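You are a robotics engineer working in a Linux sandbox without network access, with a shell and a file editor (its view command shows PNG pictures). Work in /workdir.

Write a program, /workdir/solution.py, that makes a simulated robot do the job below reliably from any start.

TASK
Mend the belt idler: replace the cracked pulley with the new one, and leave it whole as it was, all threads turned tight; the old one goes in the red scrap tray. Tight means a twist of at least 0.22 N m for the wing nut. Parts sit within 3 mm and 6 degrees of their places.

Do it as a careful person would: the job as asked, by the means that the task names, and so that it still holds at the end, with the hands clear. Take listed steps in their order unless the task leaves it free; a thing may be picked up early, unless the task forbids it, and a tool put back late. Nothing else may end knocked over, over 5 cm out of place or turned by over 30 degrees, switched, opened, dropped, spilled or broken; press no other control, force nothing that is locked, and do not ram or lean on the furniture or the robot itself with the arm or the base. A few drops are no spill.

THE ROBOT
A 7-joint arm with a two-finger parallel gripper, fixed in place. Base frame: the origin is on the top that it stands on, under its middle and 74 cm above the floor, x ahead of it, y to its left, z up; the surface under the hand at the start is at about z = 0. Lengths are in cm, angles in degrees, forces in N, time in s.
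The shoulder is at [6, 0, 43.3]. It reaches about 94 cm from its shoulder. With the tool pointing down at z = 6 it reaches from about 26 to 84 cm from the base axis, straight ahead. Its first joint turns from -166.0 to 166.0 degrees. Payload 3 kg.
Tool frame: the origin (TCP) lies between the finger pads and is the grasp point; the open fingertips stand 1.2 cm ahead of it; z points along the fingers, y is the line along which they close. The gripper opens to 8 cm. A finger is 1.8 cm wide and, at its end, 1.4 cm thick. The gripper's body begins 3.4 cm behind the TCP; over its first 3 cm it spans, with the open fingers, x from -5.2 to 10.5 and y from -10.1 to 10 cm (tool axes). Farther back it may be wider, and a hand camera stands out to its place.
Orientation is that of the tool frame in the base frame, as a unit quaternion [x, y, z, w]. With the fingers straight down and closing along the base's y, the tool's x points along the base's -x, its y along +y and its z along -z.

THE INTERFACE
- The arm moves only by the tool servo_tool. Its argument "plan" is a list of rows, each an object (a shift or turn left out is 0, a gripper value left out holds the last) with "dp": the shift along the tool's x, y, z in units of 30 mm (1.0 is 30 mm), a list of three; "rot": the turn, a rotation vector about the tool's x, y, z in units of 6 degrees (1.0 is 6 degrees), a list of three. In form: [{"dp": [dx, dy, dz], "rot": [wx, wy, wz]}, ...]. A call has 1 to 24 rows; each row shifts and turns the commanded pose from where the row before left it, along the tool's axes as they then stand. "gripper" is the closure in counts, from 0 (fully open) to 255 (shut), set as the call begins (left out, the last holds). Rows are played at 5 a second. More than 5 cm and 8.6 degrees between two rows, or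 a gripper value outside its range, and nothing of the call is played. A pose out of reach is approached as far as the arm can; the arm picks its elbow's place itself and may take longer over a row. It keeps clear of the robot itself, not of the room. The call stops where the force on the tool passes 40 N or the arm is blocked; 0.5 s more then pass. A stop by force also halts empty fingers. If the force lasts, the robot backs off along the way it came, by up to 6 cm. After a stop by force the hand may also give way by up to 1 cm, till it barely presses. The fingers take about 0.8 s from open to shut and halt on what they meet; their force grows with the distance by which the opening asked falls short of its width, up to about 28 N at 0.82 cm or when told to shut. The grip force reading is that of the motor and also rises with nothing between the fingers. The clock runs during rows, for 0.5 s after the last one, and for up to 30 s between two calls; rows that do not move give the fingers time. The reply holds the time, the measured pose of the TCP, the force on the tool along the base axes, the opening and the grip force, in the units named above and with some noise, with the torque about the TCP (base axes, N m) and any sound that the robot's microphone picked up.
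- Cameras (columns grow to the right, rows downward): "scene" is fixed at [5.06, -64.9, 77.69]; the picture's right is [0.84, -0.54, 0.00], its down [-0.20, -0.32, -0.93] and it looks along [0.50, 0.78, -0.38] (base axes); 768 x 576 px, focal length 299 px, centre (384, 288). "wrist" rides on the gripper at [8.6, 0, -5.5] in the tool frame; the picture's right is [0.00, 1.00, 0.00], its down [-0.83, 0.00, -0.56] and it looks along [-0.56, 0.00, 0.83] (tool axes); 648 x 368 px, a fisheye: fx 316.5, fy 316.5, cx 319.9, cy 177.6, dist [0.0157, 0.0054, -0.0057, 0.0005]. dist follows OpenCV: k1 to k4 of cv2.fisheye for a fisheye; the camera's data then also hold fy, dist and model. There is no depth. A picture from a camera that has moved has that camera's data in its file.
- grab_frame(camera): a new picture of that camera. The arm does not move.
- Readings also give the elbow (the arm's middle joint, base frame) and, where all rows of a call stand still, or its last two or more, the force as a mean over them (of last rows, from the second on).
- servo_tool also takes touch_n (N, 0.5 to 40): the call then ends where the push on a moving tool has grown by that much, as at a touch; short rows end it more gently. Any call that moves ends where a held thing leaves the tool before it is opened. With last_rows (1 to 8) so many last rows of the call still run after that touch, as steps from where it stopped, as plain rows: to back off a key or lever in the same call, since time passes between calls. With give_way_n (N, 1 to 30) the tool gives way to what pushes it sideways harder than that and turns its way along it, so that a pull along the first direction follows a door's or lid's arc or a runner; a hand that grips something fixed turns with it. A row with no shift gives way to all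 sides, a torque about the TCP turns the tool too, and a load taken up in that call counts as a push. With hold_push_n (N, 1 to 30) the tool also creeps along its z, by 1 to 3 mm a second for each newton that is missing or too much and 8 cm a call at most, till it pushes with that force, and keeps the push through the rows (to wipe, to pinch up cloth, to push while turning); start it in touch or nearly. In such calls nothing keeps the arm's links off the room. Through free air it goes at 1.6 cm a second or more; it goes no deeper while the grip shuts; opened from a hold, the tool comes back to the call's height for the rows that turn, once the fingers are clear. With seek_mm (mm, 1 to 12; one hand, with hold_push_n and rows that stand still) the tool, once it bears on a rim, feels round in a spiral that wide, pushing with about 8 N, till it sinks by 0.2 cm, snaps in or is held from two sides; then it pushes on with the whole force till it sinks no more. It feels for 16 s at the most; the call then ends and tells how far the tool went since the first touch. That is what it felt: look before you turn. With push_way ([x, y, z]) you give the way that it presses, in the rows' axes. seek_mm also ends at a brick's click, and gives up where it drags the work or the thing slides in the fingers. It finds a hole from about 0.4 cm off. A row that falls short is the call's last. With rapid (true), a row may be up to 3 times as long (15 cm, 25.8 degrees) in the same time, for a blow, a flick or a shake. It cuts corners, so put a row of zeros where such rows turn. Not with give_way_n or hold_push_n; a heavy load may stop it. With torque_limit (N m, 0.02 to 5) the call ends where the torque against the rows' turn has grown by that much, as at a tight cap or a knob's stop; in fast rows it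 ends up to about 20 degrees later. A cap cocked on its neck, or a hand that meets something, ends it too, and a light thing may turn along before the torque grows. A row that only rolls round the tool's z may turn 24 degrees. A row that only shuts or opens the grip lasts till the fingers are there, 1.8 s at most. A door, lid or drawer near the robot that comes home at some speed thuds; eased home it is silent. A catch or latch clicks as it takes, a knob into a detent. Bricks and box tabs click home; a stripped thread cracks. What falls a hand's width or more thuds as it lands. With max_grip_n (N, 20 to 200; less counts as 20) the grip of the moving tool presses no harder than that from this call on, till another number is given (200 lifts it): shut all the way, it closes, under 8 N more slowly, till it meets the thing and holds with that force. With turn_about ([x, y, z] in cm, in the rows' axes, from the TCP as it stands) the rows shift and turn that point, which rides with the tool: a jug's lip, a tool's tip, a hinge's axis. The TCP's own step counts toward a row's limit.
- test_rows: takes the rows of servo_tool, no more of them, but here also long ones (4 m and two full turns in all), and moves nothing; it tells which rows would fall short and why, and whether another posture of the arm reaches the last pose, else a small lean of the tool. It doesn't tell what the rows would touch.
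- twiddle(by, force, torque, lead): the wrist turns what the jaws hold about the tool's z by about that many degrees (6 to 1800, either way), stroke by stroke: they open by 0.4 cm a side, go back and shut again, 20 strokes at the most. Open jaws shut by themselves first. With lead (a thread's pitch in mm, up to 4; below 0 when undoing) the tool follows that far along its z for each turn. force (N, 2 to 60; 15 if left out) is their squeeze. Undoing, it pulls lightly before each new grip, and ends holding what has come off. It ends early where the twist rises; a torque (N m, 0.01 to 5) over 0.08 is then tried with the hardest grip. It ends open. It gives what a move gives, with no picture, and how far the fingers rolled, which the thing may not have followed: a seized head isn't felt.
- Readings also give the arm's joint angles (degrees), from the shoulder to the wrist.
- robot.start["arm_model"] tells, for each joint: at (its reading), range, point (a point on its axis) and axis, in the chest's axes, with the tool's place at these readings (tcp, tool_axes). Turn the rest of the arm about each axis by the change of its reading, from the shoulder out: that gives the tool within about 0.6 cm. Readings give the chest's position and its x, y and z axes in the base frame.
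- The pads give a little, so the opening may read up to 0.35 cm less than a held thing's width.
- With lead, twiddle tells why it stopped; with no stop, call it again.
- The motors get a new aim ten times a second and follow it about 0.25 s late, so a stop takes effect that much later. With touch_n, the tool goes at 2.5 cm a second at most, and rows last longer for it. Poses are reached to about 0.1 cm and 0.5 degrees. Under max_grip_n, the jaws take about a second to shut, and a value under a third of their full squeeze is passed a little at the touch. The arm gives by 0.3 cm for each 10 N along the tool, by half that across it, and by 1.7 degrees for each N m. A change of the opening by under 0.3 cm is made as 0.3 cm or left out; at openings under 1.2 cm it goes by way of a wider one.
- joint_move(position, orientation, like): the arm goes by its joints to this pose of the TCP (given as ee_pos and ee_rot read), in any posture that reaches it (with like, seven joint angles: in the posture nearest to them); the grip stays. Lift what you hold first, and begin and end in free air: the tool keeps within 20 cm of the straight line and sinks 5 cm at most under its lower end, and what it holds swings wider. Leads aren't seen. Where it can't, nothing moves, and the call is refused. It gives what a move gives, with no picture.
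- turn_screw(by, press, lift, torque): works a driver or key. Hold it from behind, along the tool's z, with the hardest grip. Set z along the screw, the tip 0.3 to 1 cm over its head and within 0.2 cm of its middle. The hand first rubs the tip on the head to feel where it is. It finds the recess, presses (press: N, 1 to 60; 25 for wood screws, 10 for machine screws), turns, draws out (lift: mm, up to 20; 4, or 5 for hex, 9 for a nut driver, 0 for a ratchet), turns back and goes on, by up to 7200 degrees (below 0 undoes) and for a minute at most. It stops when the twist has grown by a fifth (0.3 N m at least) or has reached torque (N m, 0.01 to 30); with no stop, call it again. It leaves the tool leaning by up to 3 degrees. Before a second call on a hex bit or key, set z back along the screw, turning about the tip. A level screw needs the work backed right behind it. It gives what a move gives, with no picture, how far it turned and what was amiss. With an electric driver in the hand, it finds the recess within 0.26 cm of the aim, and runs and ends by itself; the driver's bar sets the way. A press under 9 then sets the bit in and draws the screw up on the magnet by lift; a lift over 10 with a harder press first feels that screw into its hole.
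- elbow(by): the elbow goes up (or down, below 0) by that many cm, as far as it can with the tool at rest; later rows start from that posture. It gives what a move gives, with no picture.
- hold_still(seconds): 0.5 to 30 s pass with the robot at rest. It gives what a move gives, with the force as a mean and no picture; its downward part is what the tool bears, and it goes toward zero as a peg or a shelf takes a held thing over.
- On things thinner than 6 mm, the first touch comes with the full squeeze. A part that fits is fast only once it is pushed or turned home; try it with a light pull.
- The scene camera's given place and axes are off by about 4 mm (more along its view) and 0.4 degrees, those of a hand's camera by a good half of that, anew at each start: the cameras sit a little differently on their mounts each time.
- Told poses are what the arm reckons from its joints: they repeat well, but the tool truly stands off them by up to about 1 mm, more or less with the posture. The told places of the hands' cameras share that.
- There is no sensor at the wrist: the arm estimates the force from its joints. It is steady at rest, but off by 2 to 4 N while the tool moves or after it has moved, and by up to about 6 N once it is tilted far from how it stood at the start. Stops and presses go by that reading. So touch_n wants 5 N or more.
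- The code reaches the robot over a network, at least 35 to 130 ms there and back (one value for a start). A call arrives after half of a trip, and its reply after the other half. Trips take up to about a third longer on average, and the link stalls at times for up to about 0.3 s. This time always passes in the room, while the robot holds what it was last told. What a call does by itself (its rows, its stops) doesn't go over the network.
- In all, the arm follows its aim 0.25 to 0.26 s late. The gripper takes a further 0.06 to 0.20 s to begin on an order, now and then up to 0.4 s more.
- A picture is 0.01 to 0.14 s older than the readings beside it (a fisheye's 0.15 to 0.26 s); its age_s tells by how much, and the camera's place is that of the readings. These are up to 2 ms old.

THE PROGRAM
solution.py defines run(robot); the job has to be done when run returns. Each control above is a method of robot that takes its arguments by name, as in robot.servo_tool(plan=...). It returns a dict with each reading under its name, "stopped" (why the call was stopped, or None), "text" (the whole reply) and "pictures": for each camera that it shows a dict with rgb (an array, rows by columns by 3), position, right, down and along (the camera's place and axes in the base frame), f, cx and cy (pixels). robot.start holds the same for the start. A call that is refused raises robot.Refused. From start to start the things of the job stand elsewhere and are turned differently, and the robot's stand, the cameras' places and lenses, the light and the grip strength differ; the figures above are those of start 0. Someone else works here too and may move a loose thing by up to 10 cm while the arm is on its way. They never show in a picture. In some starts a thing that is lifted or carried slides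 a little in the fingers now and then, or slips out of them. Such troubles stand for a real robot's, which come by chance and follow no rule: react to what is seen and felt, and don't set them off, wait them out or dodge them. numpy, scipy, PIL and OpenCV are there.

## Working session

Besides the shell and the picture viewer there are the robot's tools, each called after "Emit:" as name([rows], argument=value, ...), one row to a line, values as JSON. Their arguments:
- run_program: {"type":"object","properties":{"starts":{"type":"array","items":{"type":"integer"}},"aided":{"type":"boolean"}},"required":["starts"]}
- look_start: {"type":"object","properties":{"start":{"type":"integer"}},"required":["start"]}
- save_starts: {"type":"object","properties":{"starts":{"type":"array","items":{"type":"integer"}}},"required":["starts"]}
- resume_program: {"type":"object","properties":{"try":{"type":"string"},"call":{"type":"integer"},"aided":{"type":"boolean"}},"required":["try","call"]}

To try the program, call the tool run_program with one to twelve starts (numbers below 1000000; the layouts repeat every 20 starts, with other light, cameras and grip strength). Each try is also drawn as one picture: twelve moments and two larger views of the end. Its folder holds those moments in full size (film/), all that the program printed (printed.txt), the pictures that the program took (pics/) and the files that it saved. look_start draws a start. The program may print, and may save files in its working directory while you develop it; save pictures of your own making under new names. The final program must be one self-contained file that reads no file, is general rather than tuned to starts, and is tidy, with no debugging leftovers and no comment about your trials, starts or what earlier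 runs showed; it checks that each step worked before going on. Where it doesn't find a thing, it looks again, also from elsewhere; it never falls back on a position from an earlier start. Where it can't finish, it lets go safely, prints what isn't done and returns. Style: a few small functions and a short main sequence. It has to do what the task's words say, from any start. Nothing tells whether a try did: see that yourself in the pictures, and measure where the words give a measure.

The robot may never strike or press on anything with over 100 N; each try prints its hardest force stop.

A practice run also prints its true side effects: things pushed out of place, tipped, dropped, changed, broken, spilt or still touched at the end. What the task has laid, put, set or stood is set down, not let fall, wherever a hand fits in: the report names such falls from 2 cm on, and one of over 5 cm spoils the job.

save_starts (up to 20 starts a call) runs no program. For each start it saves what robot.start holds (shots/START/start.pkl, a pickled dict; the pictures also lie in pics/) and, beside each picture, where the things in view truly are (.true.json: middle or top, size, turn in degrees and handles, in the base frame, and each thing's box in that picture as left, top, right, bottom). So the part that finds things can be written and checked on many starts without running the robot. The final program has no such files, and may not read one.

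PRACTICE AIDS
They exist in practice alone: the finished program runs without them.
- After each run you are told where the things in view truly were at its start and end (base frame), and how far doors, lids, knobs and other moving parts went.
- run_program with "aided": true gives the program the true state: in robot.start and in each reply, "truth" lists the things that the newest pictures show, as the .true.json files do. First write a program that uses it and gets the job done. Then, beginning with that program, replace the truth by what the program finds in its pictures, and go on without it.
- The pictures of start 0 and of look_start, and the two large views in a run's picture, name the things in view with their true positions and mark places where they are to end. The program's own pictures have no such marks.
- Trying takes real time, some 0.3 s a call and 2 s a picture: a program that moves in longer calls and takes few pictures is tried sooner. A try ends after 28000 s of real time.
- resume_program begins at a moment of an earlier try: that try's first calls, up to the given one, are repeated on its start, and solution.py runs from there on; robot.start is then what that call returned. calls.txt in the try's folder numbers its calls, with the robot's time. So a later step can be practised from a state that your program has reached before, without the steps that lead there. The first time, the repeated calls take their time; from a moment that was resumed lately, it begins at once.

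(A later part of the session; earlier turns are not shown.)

```bash
cd /workdir; ls; ls runs | tail -5; cat runs/019_start1/log.txt | head -300
```

```text
cal.pkl
dev.py
lib0.py
lib1.py
lib2.py
mk.sh
mont.py
mont2.py
pics
pr.sh
pr2.sh
runs
sheet.py
shots
solution.py
src
start0
t1.py
t2.py
t3.py
t4.py
t5.py
t6.py
tv.py
vis0.py
015_start0
016_start0
017_start4
018_start0
019_start1
> survey() #0
 = match_shape(v1,[24.77, 43.03, 52.02],1.50) -> (0.74,[21.17, 51.43],45)
 = match_shape(v2,[21.17, 51.43],1.50) -> (0.74,[21.17, 51.43],45)
 > measure_stud([21.17, 51.43]) #24
  = search(v7,wing nut,[21.17, 51.43],2,7.20) -> (0.78,[21.87, 51.26, 7.2])
  = search(v8,wing nut,[21.87, 51.26],1,7.20) -> (0.64,[21.84, 51.25, 7.2])
  = search(v9,wing nut,[21.85, 51.3],1,7.20) -> (0.65,[21.61, 50.97, 7.2])
  = search(v10,wing nut,[21.57, 51.26],1,7.20) -> (0.63,[21.58, 51.26, 7.2])
  = search(v11,wing nut,[21.57, 51.26],1,7.20) -> (0.77,[21.58, 51.26, 7.2])
  = wing_heading(v11,[21.57, 51.26, 7.2]) -> 45
  = search(v12,wing nut,[21.57, 51.26],1,7.20) -> (0.70,[21.57, 51.32, 7.2])
 = measure_stud -> [21.58, 51.26]
 = match_shape(v3,[21.1, 51.12, 51.83],3) -> (0.84,[42.7, 56.32],85)
 = match_shape(v4,[21.26, 51.13, 51.83],3) -> (0.91,[42.86, 56.33],85)
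 = match_shape(v5,[21.43, 51.34, 51.86],3) -> (0.78,[43.03, 56.14],85)
 = match_shape(v6,[21.36, 51.56, 51.79],3) -> (0.88,[42.96, 56.36],85)
 = search(v3,new pulley,[21.58, 51.26],55,0) -> (0.93,[6.18, 35.7, 0.0])
 = search(v4,new pulley,[21.58, 51.26],55,0) -> (0.78,[6.21, 35.62, 0.0])
 = search(v5,new pulley,[21.58, 51.26],55,0) -> (0.41,[18.45, 81.06, 0.0])
 = search(v6,new pulley,[21.58, 51.26],55,0) -> (0.92,[6.4, 35.69, 0.0])
= survey -> 
> find(wing nut) #49
 = spot_on_stud(v13,wing nut) -> [21.58, 51.26, 7.32]
= find -> ([21.58, 51.26, 7.32],v13)
> take_off(wing nut,[21.58, 51.26, 7.32],v13) #53
 = wing_heading(v13,[21.58, 51.26, 7.32]) -> 45
 > unscrew([21.58, 51.26, 7.32],45) #53
  . servo {'gripper': 255} t 78.9 [21.57, 51.29, 8.75] F [-3.0, -3.5, 0.9] T 0.0 op 1.61 []
  . servo {'gripper': 255} t 89.0 [21.56, 51.28, 8.74] F [-2.0, -1.6, 3.2] T 0.05 op 1.61 []
  . servo {'gripper': 255} t 98.1 [21.58, 51.28, 8.84] F [-0.8, -2.1, 0.9] T 0.13 op 1.58 []
  . servo {'gripper': 255} t 107.2 [21.58, 51.27, 8.94] F [-1.6, -0.9, 1.9] T 0.14 op 1.58 []
  . servo {'gripper': 255} t 116.1 [21.58, 51.29, 8.99] F [-2.9, 0.4, 2.1] T 0.13 op 1.58 []
  . servo {'gripper': 255} t 125.3 [21.55, 51.26, 9.04] F [-1.6, -4.9, 1.9] T 0.16 op 1.58 []
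  . servo {'gripper': 255} t 134.3 [21.52, 51.26, 9.08] F [-2.8, 0.7, 1.3] T 0.03 op 1.58 []
  . servo {'gripper': 255} t 143.8 [21.52, 51.26, 9.16] F [-0.5, -1.0, 1.3] T 0.16 op 1.58 []
  . servo {'gripper': 255} t 152.9 [21.55, 51.26, 9.22] F [-3.2, -1.6, 2.7] T 0.06 op 1.58 []
  . servo {'gripper': 255} t 161.7 [21.58, 51.28, 9.29] F [0.0, -2.3, 3.4] T 0.12 op 1.58 []
  . servo {'gripper': 255} t 170.8 [21.6, 51.28, 9.32] F [-0.8, -3.3, 0.5] T 0.0 op 1.58 []
  . servo {'gripper': 255} t 179.9 [21.6, 51.31, 9.37] F [-0.6, -3.0, 3.0] T 0.16 op 1.58 []
 !! take_off Trouble the hand did not get there (out of reach)
> set_down(arr) #120
 = best_pose(wing nut,arr,2.86) -> [30.58, 43.76, 1.4, 150.0, 0.0]
 . servo {} t 185.0 [21.63, 51.26, 11.86] F [-1.6, -2.5, 3.4] T 0.14 op 0.0 ['stopped in row 2: the held thing left the tool; the commande']
 !! set_down Trouble the wing nut slipped
> find(wing nut) #122
 = spot_on_stud(v14,wing nut) -> [21.58, 51.26, 7.84]
= find -> ([21.58, 51.26, 7.84],v14)
> take_off(wing nut,[21.58, 51.26, 7.84],v14) #127
 = wing_heading(v14,[21.58, 51.26, 7.84]) -> 21
 > unscrew([21.58, 51.26, 7.84],21) #127
  . servo {'gripper': 255} t 205.7 [21.55, 51.27, 9.22] F [0.0, -1.5, 1.3] T 0.1 op 1.61 []
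  . servo {'gripper': 255} t 216.3 [21.56, 51.25, 9.25] F [-1.6, -1.4, 2.7] T -0.06 op 1.61 []
  . servo {'gripper': 255} t 225.5 [21.58, 51.28, 9.38] F [-0.9, -2.3, 1.2] T 0.11 op 1.58 []
  . servo {'gripper': 255} t 234.4 [21.59, 51.24, 9.34] F [0.0, 0.5, 1.6] T 0.12 op 1.58 []
> set_down(arr) #154
 = best_pose(wing nut,arr,2.86) -> [30.58, 43.76, 1.4, 150.0, 0.0]
 . servo {'touch_n': 7} t 247.9 [30.57, 43.73, 1.34] F [-2.7, -4.0, 2.3] T 0.1 op 1.58 ['stopped in row 3: the force on the tool changed by as much a']
> find(wing nut) #160
 = best_pose(wing nut,([30.58, 43.76, 0.0]),5.80) -> [30.58, 43.76, 1.4, 150.0, 0.0]
 = search(v15,wing nut,[30.58, 43.76, 0.0],14,0) -> (0.82,[30.61, 43.73, 0.0])
 = search(v15,wing nut,[30.58, 43.76, 0.0],14,1.50) -> (0.70,[31.28, 43.37, 1.5])
= find -> ([30.61, 43.73, 0.0],v15)
> find(collar) #166
 = spot_on_stud(v16,collar) -> [21.58, 51.26, 6.04]
= find -> ([21.58, 51.26, 6.04],v16)
> take_off(collar,[21.58, 51.26, 6.04],v16) #170
 . servo {'gripper': 255} t 271.9 [21.58, 51.27, 7.45] F [-2.2, -4.1, 2.8] T 0.08 op 2.29 []
> set_down(arr) #180
 = best_pose(collar,arr,3.70) -> [28.08, 63.26, 1.4, 15.0, 0.0]
 . servo {'touch_n': 7} t 284.2 [28.18, 63.29, 1.34] F [0.3, 0.0, 4.2] T 0.12 op 2.29 ['stopped in row 3: the force on the tool changed by as much a']
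> find(collar) #186
 = best_pose(collar,([28.08, 63.26, 0.0]),5.00) -> [28.08, 63.26, 1.4, 15.0, 0.0]
 = search(v17,collar,[28.08, 63.26, 0.0],14,0) -> (0.91,[28.08, 63.2, 0.0])
 = search(v17,collar,[28.08, 63.26, 0.0],14,1.50) -> (0.76,[27.35, 63.0, 1.5])
= find -> ([28.08, 63.2, 0.0],v17)
> find_tray() #192
 = match_shape(v18,[36.71, 47.2, 41.86],3) -> (0.93,[43.11, 56.4],85)
> find(cracked pulley) #196
 = spot_on_stud(v19,cracked pulley) -> [21.58, 51.26, 3.48]
= find -> ([21.58, 51.26, 3.48],v19)
> take_off(cracked pulley,[21.58, 51.26, 3.48],v19) #200
 . servo {'gripper': 255} t 316.2 [21.57, 51.24, 5.5] F [-3.4, -1.6, 3.1] T 0.13 op 5.27 []
> set_down(arr,(0,15,-15)) #210
 = best_pose(cracked pulley,arr,6.70) -> [43.11, 56.4, 2.4, 30.0, 0.0]
 . servo {'touch_n': 7} t 331.5 [43.13, 56.32, 2.48] F [-2.3, -0.9, 4.4] T 0.23 op 5.27 ['stopped in row 24: the force on the tool changed by as much ']
> find(cracked pulley) #217
 = best_pose(cracked pulley,([43.11, 56.4, 0.4]),8.00) -> [43.11, 56.4, 2.4, 30.0, 0.0]
 = search(v21,cracked pulley,[43.11, 56.4, 0.4],14,0) -> (0.85,[43.27, 56.31, 0.0])
 = search(v21,cracked pulley,[43.11, 56.4, 0.4],14,1.50) -> (0.65,[42.31, 55.81, 1.5])
 = search(v21,cracked pulley,[43.27, 56.31, 0.0],2.50,0.40) -> (0.89,[43.09, 56.2, 0.4])
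= find -> ([43.09, 56.2, 0.4],v21)
> find(new pulley) #223
 = best_pose(new pulley,([6.18, 35.7, 0.0]),8.00) -> [6.18, 35.7, 2.0, 90.0, 0.0]
 = search(v22,new pulley,[6.18, 35.7, 0.0],14,0) -> (0.96,[6.2, 35.72, 0.0])
 = search(v22,new pulley,[6.18, 35.7, 0.0],14,1.50) -> (0.50,[6.2, 34.92, 1.5])
= find -> ([6.2, 35.72, 0.0],v22)
> pick_up(new pulley,[6.2, 35.72, 0.0],v22) #227
 = best_pose(new pulley,([6.2, 35.72, 0.0]),8.00) -> [6.2, 35.72, 2.0, 90.0, 0.0]
 = search(v23,new pulley,[6.2, 35.72, 0.0],1.50,0.00) -> (0.96,[6.19, 35.69, 0.0])
 . servo {'gripper': 255} t 361.6 [6.17, 35.71, 1.95] F [-2.3, -2.2, 1.0] T 0.02 op 5.36 []
> put_on_stud() #244
 . elbow {'by': 20} t 367.1 [21.57, 51.27, 11.52] F [-1.3, -2.3, 0.9] T 0.18 op 5.36 ['out of reach, approached as far as the arm can: row 1']
 . elbow {'by': 20} t 368.4 [21.59, 51.27, 11.51] F [0.1, -3.1, -2.1] T 0.1 op 5.36 ['out of reach, approached as far as the arm can: row 1']
 = search(v24,new pulley,[21.58, 51.27, 11.51],1.50,9.51) -> (0.70,[21.62, 51.3, 9.51])
 = in_hand(new pulley) -> (0.70,0.05,-0.00)
 . servo {'touch_n': 7} t 373.5 [21.54, 51.21, 10.59] F [-0.7, -2.1, 3.5] T 0.04 op 5.36 ['stopped in row 8: the force on the tool changed by as much a']
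 . servo {'hold_push_n': 10, 'seek_mm': 5} t 382.9 [21.53, 51.17, 5.36] F [-2.8, 0.0, 2.3] T -0.02 op 5.36 ['the tool went since the first touch: [-0.01, -0.1, 0.0]', 'stopped in row 3: it sank and bears again, or is held from t']
> find(new pulley) #255
 = spot_on_stud(v25,new pulley) -> [21.58, 51.26, 3.52]
= find -> ([21.58, 51.26, 3.52],v25)
> find(collar) #259
 = best_pose(collar,([28.08, 63.2, 0.0]),5.00) -> [28.08, 63.2, 1.4, 15.0, 0.0]
 = search(v26,collar,[28.08, 63.2, 0.0],14,0) -> (0.92,[28.06, 63.21, 0.0])
 = search(v26,collar,[28.08, 63.2, 0.0],14,1.50) -> (0.80,[27.34, 63.0, 1.5])
= find -> ([28.06, 63.21, 0.0],v26)
> pick_up(collar,[28.06, 63.21, 0.0],v26) #263
 = best_pose(collar,([28.06, 63.21, 0.0]),5.00) -> [28.06, 63.21, 1.4, 15.0, 0.0]
 = search(v27,collar,[28.06, 63.21, 0.0],1.50,0.00) -> (0.91,[28.06, 63.28, 0.0])
 . servo {'gripper': 255} t 406.7 [28.06, 63.33, 1.41] F [-2.3, 0.2, 1.7] T 0.08 op 2.29 []
> put_on_stud() #277
 = search(v28,collar,[21.58, 51.3, 10.97],1.50,9.57) -> (0.56,[21.48, 51.22, 9.57])
 = in_hand(collar) -> (0.56,-0.12,0.01)
 . servo {'touch_n': 7} t 423.1 [21.58, 51.35, 7.41] F [-1.8, -1.8, 5.4] T 0.19 op 2.29 ['stopped in row 3: the force on the tool changed by as much a']
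> find(collar) #290
 = spot_on_stud(v29,collar) -> [21.58, 51.26, 6.0]
= find -> ([21.58, 51.26, 6.0],v29)
> find(wing nut) #295
 = best_pose(wing nut,([30.61, 43.73, 0.0]),5.80) -> [30.61, 43.73, 1.4, 120.0, 0.0]
 = search(v30,wing nut,[30.61, 43.73, 0.0],14,0) -> (0.77,[30.63, 43.71, 0.0])
 = search(v30,wing nut,[30.61, 43.73, 0.0],14,1.50) -> (0.73,[31.02, 43.06, 1.5])
= find -> ([30.63, 43.71, 0.0],v30)
> pick_up(wing nut,[30.63, 43.71, 0.0],v30) #299
 = wing_heading(v30,[30.63, 43.71, 0.0]) -> 129
 = best_pose(wing nut,([30.63, 43.71, 0.0]),5.80,[109, 289, 149, 329]) -> [30.63, 43.71, 1.4, 109.0, 0.0]
 = search(v31,wing nut,[30.63, 43.71, 0.0],1.50,0.00) -> (0.69,[30.61, 43.72, 0.0])
 . servo {'gripper': 255} t 449.4 [30.6, 43.69, 1.4] F [-1.1, -2.8, 1.2] T 0.07 op 1.61 []
> put_on_stud(208.10) #313
 . elbow {'by': 20} t 455.8 [21.55, 51.2, 10.96] F [-2.2, -1.7, 2.1] T 0.0 op 1.61 ['out of reach, approached as far as the arm can: row 1']
 . elbow {'by': 20} t 456.8 [21.57, 51.21, 10.96] F [-2.2, -1.7, 2.2] T 0.0 op 1.61 ['out of reach, approached as far as the arm can: row 1']
 . elbow {'by': 20} t 457.7 [21.56, 51.21, 10.96] F [-2.2, -1.6, 2.1] T 0.01 op 1.61 ['out of reach, approached as far as the arm can: row 1']
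 . elbow {'by': 20} t 458.6 [21.57, 51.21, 10.96] F [-2.0, -1.8, 2.1] T -0.01 op 1.61 ['out of reach, approached as far as the arm can: row 1']
 = search(v32,wing nut,[21.59, 51.29, 10.94],1.50,9.54) -> (0.57,[21.52, 51.17, 9.54])
 = in_hand(wing nut) -> (0.57,0.11,0.07)
 . servo {'touch_n': 7} t 465.4 [21.62, 51.31, 9.39] F [-0.9, 0.2, 4.2] T 0.17 op 1.61 ['stopped in row 13: the force on the tool changed by as much ']
 . servo {'hold_push_n': 10, 'seek_mm': 5} t 470.4 [21.62, 51.3, 9.38] F [-2.2, 1.4, 5.0] T 0.16 op 1.61 ['the tool went since the first touch: [0.0, -0.01, -0.01]', 'stopped in row 3: it sank and bears again, or is held from t']
> screw_on() #326
 . servo {'gripper': 255} t 479.8 [21.54, 51.28, 9.32] F [-1.1, -0.2, 0.2] T 0.01 op 1.61 []
 . servo {'gripper': 255} t 489.7 [21.59, 51.28, 9.26] F [-2.9, -1.0, 1.0] T 0.13 op 1.58 []
 . servo {'gripper': 255} t 498.6 [21.56, 51.26, 9.19] F [-2.4, -0.2, 1.7] T 0.11 op 1.58 []
 . servo {'gripper': 255} t 507.7 [21.57, 51.26, 9.13] F [-1.5, -0.8, 2.7] T 0.2 op 1.58 []
 . servo {'gripper': 255} t 516.8 [21.56, 51.29, 9.0] F [-1.1, -2.6, 0.7] T 0.07 op 1.58 []
 . servo {'gripper': 255} t 525.9 [21.55, 51.26, 9.0] F [-1.2, -3.5, 2.6] T 0.05 op 1.58 []
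 . servo {'gripper': 255} t 534.9 [21.49, 51.25, 8.91] F [-2.1, -4.0, 3.1] T 0.07 op 1.58 []
 . servo {'gripper': 255} t 544.7 [21.51, 51.25, 8.87] F [-2.8, -0.4, 2.7] T 0.14 op 1.58 []
 . servo {'gripper': 255} t 553.5 [21.52, 51.27, 8.78] F [-1.1, -1.2, 1.6] T 0.15 op 1.58 []
 . servo {'gripper': 255} t 562.5 [21.52, 51.25, 8.73] F [-2.0, -0.9, 2.6] T 0.16 op 1.58 []
 > draw_tight() #377
  . servo {} t 567.6 [21.6, 51.3, 8.65] F [1.3, 0.8, 2.9] T 0.14 op 1.58 []
 = draw_tight -> False
 . servo {'gripper': 255} t 574.2 [21.54, 51.28, 8.66] F [1.3, -2.3, 3.6] T 0.19 op 1.61 []
 > draw_tight() #383
  . servo {} t 579.2 [21.59, 51.29, 8.59] F [-3.2, -2.6, 4.2] T 0.66 op 1.61 []
  . servo {} t 580.0 [21.6, 51.29, 8.59] F [-1.8, -0.4, 2.6] T 0.53 op 1.61 []
  . servo {} t 580.9 [21.59, 51.29, 8.59] F [-0.6, -2.1, 3.9] T 0.43 op 1.64 []
  . servo {} t 581.7 [21.58, 51.28, 8.59] F [-0.4, -2.1, 3.1] T 0.49 op 1.67 []
  . servo {} t 582.5 [21.58, 51.28, 8.59] F [-1.3, -1.1, 2.5] T 0.61 op 1.67 []
  . servo {} t 583.3 [21.58, 51.28, 8.59] F [-2.3, -1.9, 1.9] T 0.65 op 1.67 []
 = draw_tight -> True
> find(wing nut) #390
 = spot_on_stud(v33,wing nut) -> [21.58, 51.26, 7.2]
= find -> ([21.58, 51.26, 7.2],v33)
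END 591.6 [-0.21  0.06  0.17 -0.02 -0.24 -0.11]
```

```bash
cd /workdir; cat src/1_head.py src/2_vision.py src/3_bench.py
```

```text
"""Mend the belt idler: swap the cracked pulley for the new one and do the wing nut up again.

Lengths are in cm and angles in degrees, in the base frame unless a name says otherwise.
A pose is (x, y, z, yaw, tilt). The yaw is the heading in which the hand's camera looks; the
jaws close across that heading. A positive tilt raises the camera, so that it looks down more.
"""
from dataclasses import dataclass

import cv2
import numpy as np
from scipy import ndimage
from scipy.optimize import least_squares, minimize
from scipy.spatial.transform import Rotation as Rot


@dataclass(frozen=True)
class Part:
    """A round part with a flat top and a bore."""
    name: str
    radius: float
    core: float  # radius of the dark middle of its top
    height: float
    hold: float  # height of the TCP above its foot in a grip
    seat: float  # height of its foot on the stud
    gap: float  # opening of the jaws that passes over it


NUT = Part("wing nut", 0.78, 0.43, 1.1, 1.4, 7.2, 5.8)
COLLAR = Part("collar", 1.2, 0.47, 1.2, 1.4, 6.0, 5.0)
OLD = Part("cracked pulley", 2.7, 0.8, 2.5, 2.0, 3.4, 8.0)
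NEW = Part("new pulley", 2.7, 1.17, 2.5, 2.0, 3.4, 8.0)
WING = np.array([(0.8, 1.15), (1.35, 2.28), (1.97, 2.28), (2.12, 1.55), (1.65, 0.6), (0.8, 0.45)])  # radius, height

STUD_TIP = 8.35
THREAD_START = 7.95  # height of the nut's foot where the thread takes it
PITCH = 0.125
TWIST = 0.55  # N m; well over the 0.22 asked for, since the reading is rough
BOARD_TOP, TRAY_FLOOR, TRAY_RIM = 1.5, 0.4, 3.5
AXIS = np.array([6.0, 0.0])  # of the arm's first joint
CAMERA = np.array([8.6, 0.0, -5.5])  # in the tool frame
CELL = 0.5  # of the map of the bench


class Trouble(Exception):
    """A step has not worked."""

# ---------------------------------------------------------------- geometry

def unit(angle):
    return np.stack([np.cos(np.radians(angle)), np.sin(np.radians(angle))], -1)


def at(xy, z):
    xy = np.asarray(xy, float)[..., :2]
    return np.concatenate([xy, np.broadcast_to(z, xy.shape[:-1])[..., None]], -1)


def local(xy, origin, angle):
    """The coordinates of points in a frame with this origin and heading."""
    d = np.asarray(xy)[..., :2] - origin[:2]
    return d @ unit(angle), d @ unit(angle + 90)


def square(centre, half, step):
    ticks = np.arange(-round(half / step), round(half / step) + 1) * step
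    return np.stack(np.meshgrid(ticks, ticks), -1) + np.asarray(centre)[:2]


def ring(radius, count=24):
    return at(radius * unit(np.arange(count) * 360 / count), 0)


def box(x, y, left, right, half_width):
    return (x > left) & (x < right) & (abs(y) < half_width)


def apart(a, b):
    return np.linalg.norm(np.asarray(a)[..., :2] - np.asarray(b)[..., :2], axis=-1)


def azimuth(xy):
    return np.degrees(np.arctan2(xy[1] - AXIS[1], xy[0] - AXIS[0]))


def nearest(angle, target, period=360):
    """The angle, changed by whole periods to lie nearest to the target."""
    return target + (angle - target + period / 2) % period - period / 2


def facing(yaw, tilt):
    return Rot.from_euler("ZY", [yaw, 180 + tilt], degrees=True)


def line(start, end, step, turn=7.5):
    """Poses from start to end, no farther apart than the step and the turn."""
    change = np.asarray(end) - start
    count = max(np.linalg.norm(change[:3]) / step, np.linalg.norm(change[3:]) / turn, 1)
    return np.linspace(start, end, int(np.ceil(count)) + 1)


def climb(score, start, step):
    """The nearest maximum of a score."""
    simplex = np.vstack([start, start + step * np.eye(len(start))])
    return minimize(lambda x: -score(x), start, method="Nelder-Mead",
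                    options=dict(initial_simplex=simplex, xatol=0.002, fatol=1e-4)).x


# ---------------------------------------------------------------- pictures

def sample(image, pixels):
    flat = np.asarray(pixels).reshape(-1, 2).T[::-1]
    layers = [ndimage.map_coordinates(layer, flat, order=1, mode="nearest") for layer in np.moveaxis(image, -1, 0)]
    return np.stack(layers, -1).reshape(*pixels.shape[:-1], -1)


class View:
    """A picture of the hand camera; `mount` corrects the camera's shift and turn on the hand."""

    def __init__(self, picture, mount=np.zeros(6)):
        self.picture = picture
        self.remount(mount)
        self.log = np.log(cv2.GaussianBlur(picture["rgb"].astype(np.float32), (0, 0), 0.8) + 8)
        cast = (self.log - self.log[..., 1:2])[:240, 100:550].reshape(-1, 3)
        grey = cast[abs(cast).max(1) < 0.35]
        self.log -= np.median(grey, 0) if len(grey) > 0.2 * len(cast) else 0
        gx, gy = (cv2.Sobel(self.log, cv2.CV_32F, *order, scale=1 / 8) for order in ((1, 0), (0, 1)))
        xx, yy, xy = (gx * gx).mean(2), (gy * gy).mean(2), (gx * gy).mean(2)
        self.edges = np.dstack([xx - yy, 2 * xy]) / (xx + yy + 0.04 ** 2)[..., None]

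    def remount(self, mount):
        axes = np.array([self.picture[key] for key in ("right", "down", "along")]).T
        self.position = self.picture["position"] + axes @ mount[:3]
        self.axes = axes @ Rot.from_rotvec(mount[3:], degrees=True).as_matrix()
        return self

    def project(self, points):
        x, y, z = np.moveaxis((points - self.position) @ self.axes, -1, 0)
        r, p = np.hypot(x, y) + 1e-9, self.picture
        theta = np.arctan2(r, z)
        bent = theta * np.polyval([*p["dist"][::-1], 1], theta ** 2) / r
        return np.stack([p["cx"] + p["f"] * bent * x, p["cy"] + p["fy"] * bent * y], -1)

    def shows(self, points):
        """Whether points lie in the picture and clear of the open fingers."""
        u, v = np.moveaxis(self.project(points), -1, 0)
        return (abs(u - 324) < 290) & (v > 2) & ((v < 245) | (abs(u - 324) < 95) & (v < 365))

    def colour(self, points):
        """Logarithms of red, green and blue."""
        return sample(self.log, self.project(points))

    def edge_fit(self, points, tangents):
        """From -1 to 1: how well the picture has edges through the points along the tangents."""
        pixels = self.project(points)
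        du, dv = np.moveaxis(self.project(points + 0.01 * tangents) - pixels, -1, 0)
        edges = sample(self.edges, pixels)
        return (edges[..., 0] * (dv * dv - du * du) - edges[..., 1] * 2 * du * dv) / (du * du + dv * dv + 1e-12)


def ramp(value, low, high):
    return np.clip((value - low) / (high - low), 0, 1)


def redness(log):
    return ramp(log[..., 0] - log[..., 1], 0.8, 1.1)


def brownness(log):
    warmth = log[..., 0] - log[..., 2]
    return ramp(warmth, 0.25, 0.55) * ramp(log[..., 0] - log[..., 1] - 0.2 * warmth, 0, 0.07) * (1 - redness(log))


def blueness(log):
    return ramp(log[..., 2] - log[..., 1], 0.3, 0.6) * ramp(log[..., 1] - log[..., 0], -0.1, 0.1)


def greyness(log):
    return ramp(np.ptp(log, axis=-1), 0.6, 0.3)


TINTS = {NUT: greyness, COLLAR: blueness, OLD: brownness, NEW: greyness}


def match_shape(view, centre, height, tint, shape, turns):
    """Best place and heading of a flat shape, which tells where the tint is (1) and is not (-1)."""
    grid, patch = square(centre, 60, 0.4), square((0, 0), 20, 0.4)
    seen = view.shows(at(grid, height))
    image = ((2 * tint(view.colour(at(grid, height))) - 1) * seen).astype(np.float32)
    best = (-1, None, None)
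    for angle in turns:
        kernel = shape(*local(patch, np.zeros(2), angle)).astype(np.float32)
        kernel /= 2 * np.where(kernel > 0, kernel[kernel > 0].sum(), -kernel[kernel < 0].sum())
        scores = cv2.filter2D(image, -1, kernel, borderType=cv2.BORDER_CONSTANT)
        peak = np.unravel_index(scores.argmax(), scores.shape)
        best = max(best, (scores[peak], grid[peak], angle), key=lambda found: found[0])
    return best


def board_shape(x, y):
    """The wooden board with its steel arm and bracket; the stud is the origin."""
    steel = box(x, y, -14, -3, 1.5) | box(x, y - 0.5, -14, -8, 4)
    return 2 * (box(x, y, -16, 7, 6) & ~steel) - 1 * box(x, y, -17.5, 8.5, 7.5)


def tray_shape(x, y):
    return 2 * box(x, y, -8, 8, 6.5) - 1 * box(x, y, -9.5, 9.5, 8)


def core_contrast(view, part, tops, count=24):
    """From -1 to 1: how well the picture has the part's dark middle at each of these points."""
    tops = np.asarray(tops)[..., None, :]
    pixel = 1.2 * np.linalg.norm(tops - view.position, axis=-1, keepdims=True) / view.picture["f"] * ring(1, count)
    inside, outside = (view.colour(tops + ring(part.core, count) + side * pixel) for side in (-1, 1))
    return np.tanh((outside - inside)[..., 0 if part is OLD else 2] / 0.4).mean(-1)


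def likeness(view, part, tops):
    """Up to 1: how well the picture has the part's top about each of these points."""
    around = np.asarray(tops)[..., None, :]
    outline = view.edge_fit(around + ring(part.radius), np.cross([0, 0, 1], ring(1))).mean(-1)
    tint = TINTS[part](view.colour(around + ring((part.radius + part.core) / 2))).mean(-1)
    return (core_contrast(view, part, tops) + outline) / 2 * (0.4 + 0.6 * ramp(tint, 0.2, 0.7))


def search(view, part, centre, half, floor, allowed=lambda xy: True):
    """The likeness and place of the best match for a part that stands on this floor near the centre."""
    step, top = part.core / 3, floor + part.height
    grid = square(centre, half, step)
    shade = view.colour(at(grid, top))[..., 0 if part is OLD else 2]
    radii = np.linalg.norm(square((0, 0), 5, 1), axis=-1)
    outside, inside = abs(radii - 4) < 0.7, abs(radii - 2.2) < 0.7
    dark = cv2.filter2D(shade, -1, outside / outside.sum() - inside / inside.sum())
    spots = (dark == ndimage.maximum_filter(dark, 3)) & view.shows(at(grid, top)) & allowed(grid)
    spots = grid[spots][np.argsort(-dark[spots])[:300]]
    places = at((spots[:, None] + square((0, 0), 2 * step, step / 2).reshape(-1, 2)).reshape(-1, 2), top)
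    if not len(places):
        return 0, None
    scores = likeness(view, part, places)
    best = climb(lambda xy: core_contrast(view, part, at(xy, top), 48), places[scores.argmax(), :2], step / 4)
    return scores.max(), at(best, floor)


def wing_heading(view, foot):
    """The heading of the wings of a nut that stands at this point."""
    corners = np.concatenate([np.stack([side * WING[:, 0], np.full(len(WING), face), WING[:, 1]], -1)[None]
                              for side in (-1, 1) for face in (-0.17, 0.17)])
    sides = np.diff(corners, axis=1)
    points = np.concatenate([corners[:, :-1] + share * sides for share in (0.2, 0.4, 0.6, 0.8)]).reshape(-1, 3)
    tangents = np.concatenate([sides] * 4).reshape(-1, 3)
    turns = {angle: Rot.from_euler("z", angle, degrees=True) for angle in range(0, 180, 3)}
    return max(turns, key=lambda a: view.edge_fit(foot + turns[a].apply(points), turns[a].apply(tangents)).mean())


# ---------------------------------------------------------------- the bench

def disc(radius):
    return (apart(square((0, 0), radius, CELL), (0, 0)) <= radius).astype(np.uint8)


def bare_table(view, grid, near):
    """Which cells show the plain grey top that reaches unbroken to the cells marked as near."""
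    points = at(grid, 0)
    smooth = cv2.GaussianBlur(view.log, (0, 0), 1.0)
    slopes = np.dstack([cv2.Sobel(smooth, cv2.CV_32F, *order, scale=1 / 8) for order in ((1, 0), (0, 1))])
    busy = cv2.dilate(np.sqrt(2 * (slopes ** 2).mean(2)), np.ones((3, 3)))[..., None]
    plain = view.shows(points) & (sample(busy, view.project(points))[..., 0] < 0.03)
    patches, count = ndimage.label(ndimage.binary_opening(plain & (greyness(view.colour(points)) > 0.5), disc(1)))
    sizes = np.bincount(patches[near], minlength=count + 1) * (np.arange(count + 1) > 0)
    return (sizes > 0.25 * sizes.max())[patches]


def hand_points(gap, held=None):
    """Points on the underside of the hand and of what it holds, in the tool frame."""
    fingers = [(x, side * (gap / 2 + out), z) for x in (-0.9, 0.9) for side in (-1, 1)
               for out, z in ((0, 1.2), (1.4, 1.2), (2.4, -0.8), (3.6, -2.2))]
    body = [(x, y, -3.4) for x in np.linspace(-5.2, 10.5, 12) for y in np.linspace(-10.1, 10.1, 15)
            if x < 3.5 or abs(y) < 4.5]
    load = [ring(radius, 12) + (0, 0, held.hold) for radius in (0.9, 2.7)] if held else []
    return np.vstack([fingers, body, *load])


class Bench:
    """What stands where on the table, and how low the hand may come over it."""

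    def __init__(self, views, stud, heading):
        self.stud, self.heading = stud, heading
        self.places = {part: at(stud, part.seat) for part in (NUT, COLLAR, OLD)}
        self.tray = None
        self.grid = square(stud, 75, CELL)
        x, y = local(self.grid, stud, heading)
        bare = np.any([bare_table(view, self.grid, box(x, y, -24, 15, 14)) for view in views], axis=0)
        self.unseen = ~np.any([view.shows(at(self.grid, 0)) for view in views], axis=0)
        self.clutter = ndimage.binary_opening(~bare, disc(1.5)) & ~box(x, y, -18.5, 9.5, 8)
        stand = box(self.grid[..., 0], self.grid[..., 1] - 4.5, -19, 15, 17.5)
        steel = box(x, y - 1, -14.5, -3, 4)
        self.fixtures = np.max([BOARD_TOP * box(x, y, -16, 7, 6), 4.5 * steel, 10 * stand,
                                STUD_TIP * (np.hypot(x, y) < 0.8)], axis=0)

    def note(self, part, foot):
        self.places[part] = foot
        self.clutter &= apart(self.grid, foot) > part.radius + 1.8

    def note_tray(self, centre, heading):
        self.tray = (centre, heading)
        self.clutter &= ~box(*local(self.grid, *self.tray), -11.5, 11.5, 10)

    def in_tray(self, xy, inset=0):
        return box(*local(xy, *self.tray), inset - 7.2, 7.2 - inset, 5.7 - inset)

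    def on_stud(self, foot):
        return apart(foot, self.stud) < 0.3

    def floor(self, xy):
        """The height on which a loose part stands at this place."""
        if box(*local(xy, self.stud, self.heading), -16, 7, 6):
            return BOARD_TOP
        return TRAY_FLOOR if self.tray and self.in_tray(xy) else 0

    def heights(self, without=None):
        """The map of heights. Unknown things are taken to rise from their edges like the leaflet."""
        rising = 2.75 * (CELL * ndimage.distance_transform_edt(self.clutter) - 1)
        layers = [self.fixtures, self.clutter * np.clip(rising * ~self.unseen, TRAY_RIM, 27)]
        if self.tray:
            layers.append(TRAY_RIM * (self.in_tray(self.grid, -0.9) & ~self.in_tray(self.grid)))
        for part, foot in self.places.items():
            radius, height = WING.max(0) if part is NUT else (part.radius, part.height)
            layers.append((foot[2] + height) * (apart(self.grid, foot) < radius + 0.3) * (part is not without))
        return np.max(layers, axis=0).astype(np.float32)

    def read(self, chart, xy):
        cells = np.rint((xy[..., :2] - self.grid[0, 0]) / CELL).astype(int).clip(0, len(chart) - 1)
        return chart[cells[..., 1], cells[..., 0]]

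    def lowest(self, poses, points, margin, without):
        """For each pose the least height of the TCP at which the points keep the margin from everything."""
        chart = cv2.dilate(self.heights(without), disc(margin))
        turned = np.array([facing(*pose[3:]).apply(points) for pose in poses])
        return (self.read(chart, turned[..., :2] + poses[:, None, :2]) - turned[..., 2]).max(1)

    def crowding(self, poses, gap, part):
        """For each pose a measure of how close the hand comes to anything but the part."""
        return sum(weight * np.maximum(self.lowest(poses, hand_points(gap), margin, part) - poses[:, 2], 0)
                   for margin, weight in ((0.5, 20), (1, 6), (2, 2), (3, 0.5)))

    def open_ground(self):
        """A test for places where a loose part may lie within reach."""
        chart = (self.heights() < 12) & (abs(apart(self.grid, AXIS) - 50) < 36)
        return lambda xy: self.read(chart, xy)

    def parking_spots(self, part):
        """Roomy spots on the table, near the stud."""
        heights = self.heights(part)
        room, from_tall = (CELL * ndimage.distance_transform_edt(heights <= limit) for limit in (0, 11))
        reachable = abs(apart(self.grid, AXIS) - 52) < 18
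        distance = np.maximum(apart(self.grid, self.stud), 13)
        cost = distance + 6 * np.maximum(6 - room, 0) + 2 * np.maximum(17 - from_tall, 0) + 100 * ~reachable
        return at(self.grid.reshape(-1, 2)[np.argsort(cost, axis=None)[:20:5]], 0)

    def tray_spots(self):
        """Spots in the tray that leave a pulley clear of its walls."""
        spots = square(self.tray[0], 4, 1).reshape(-1, 2)
        return at(spots[self.in_tray(spots, OLD.radius + 0.9)], TRAY_FLOOR)
```

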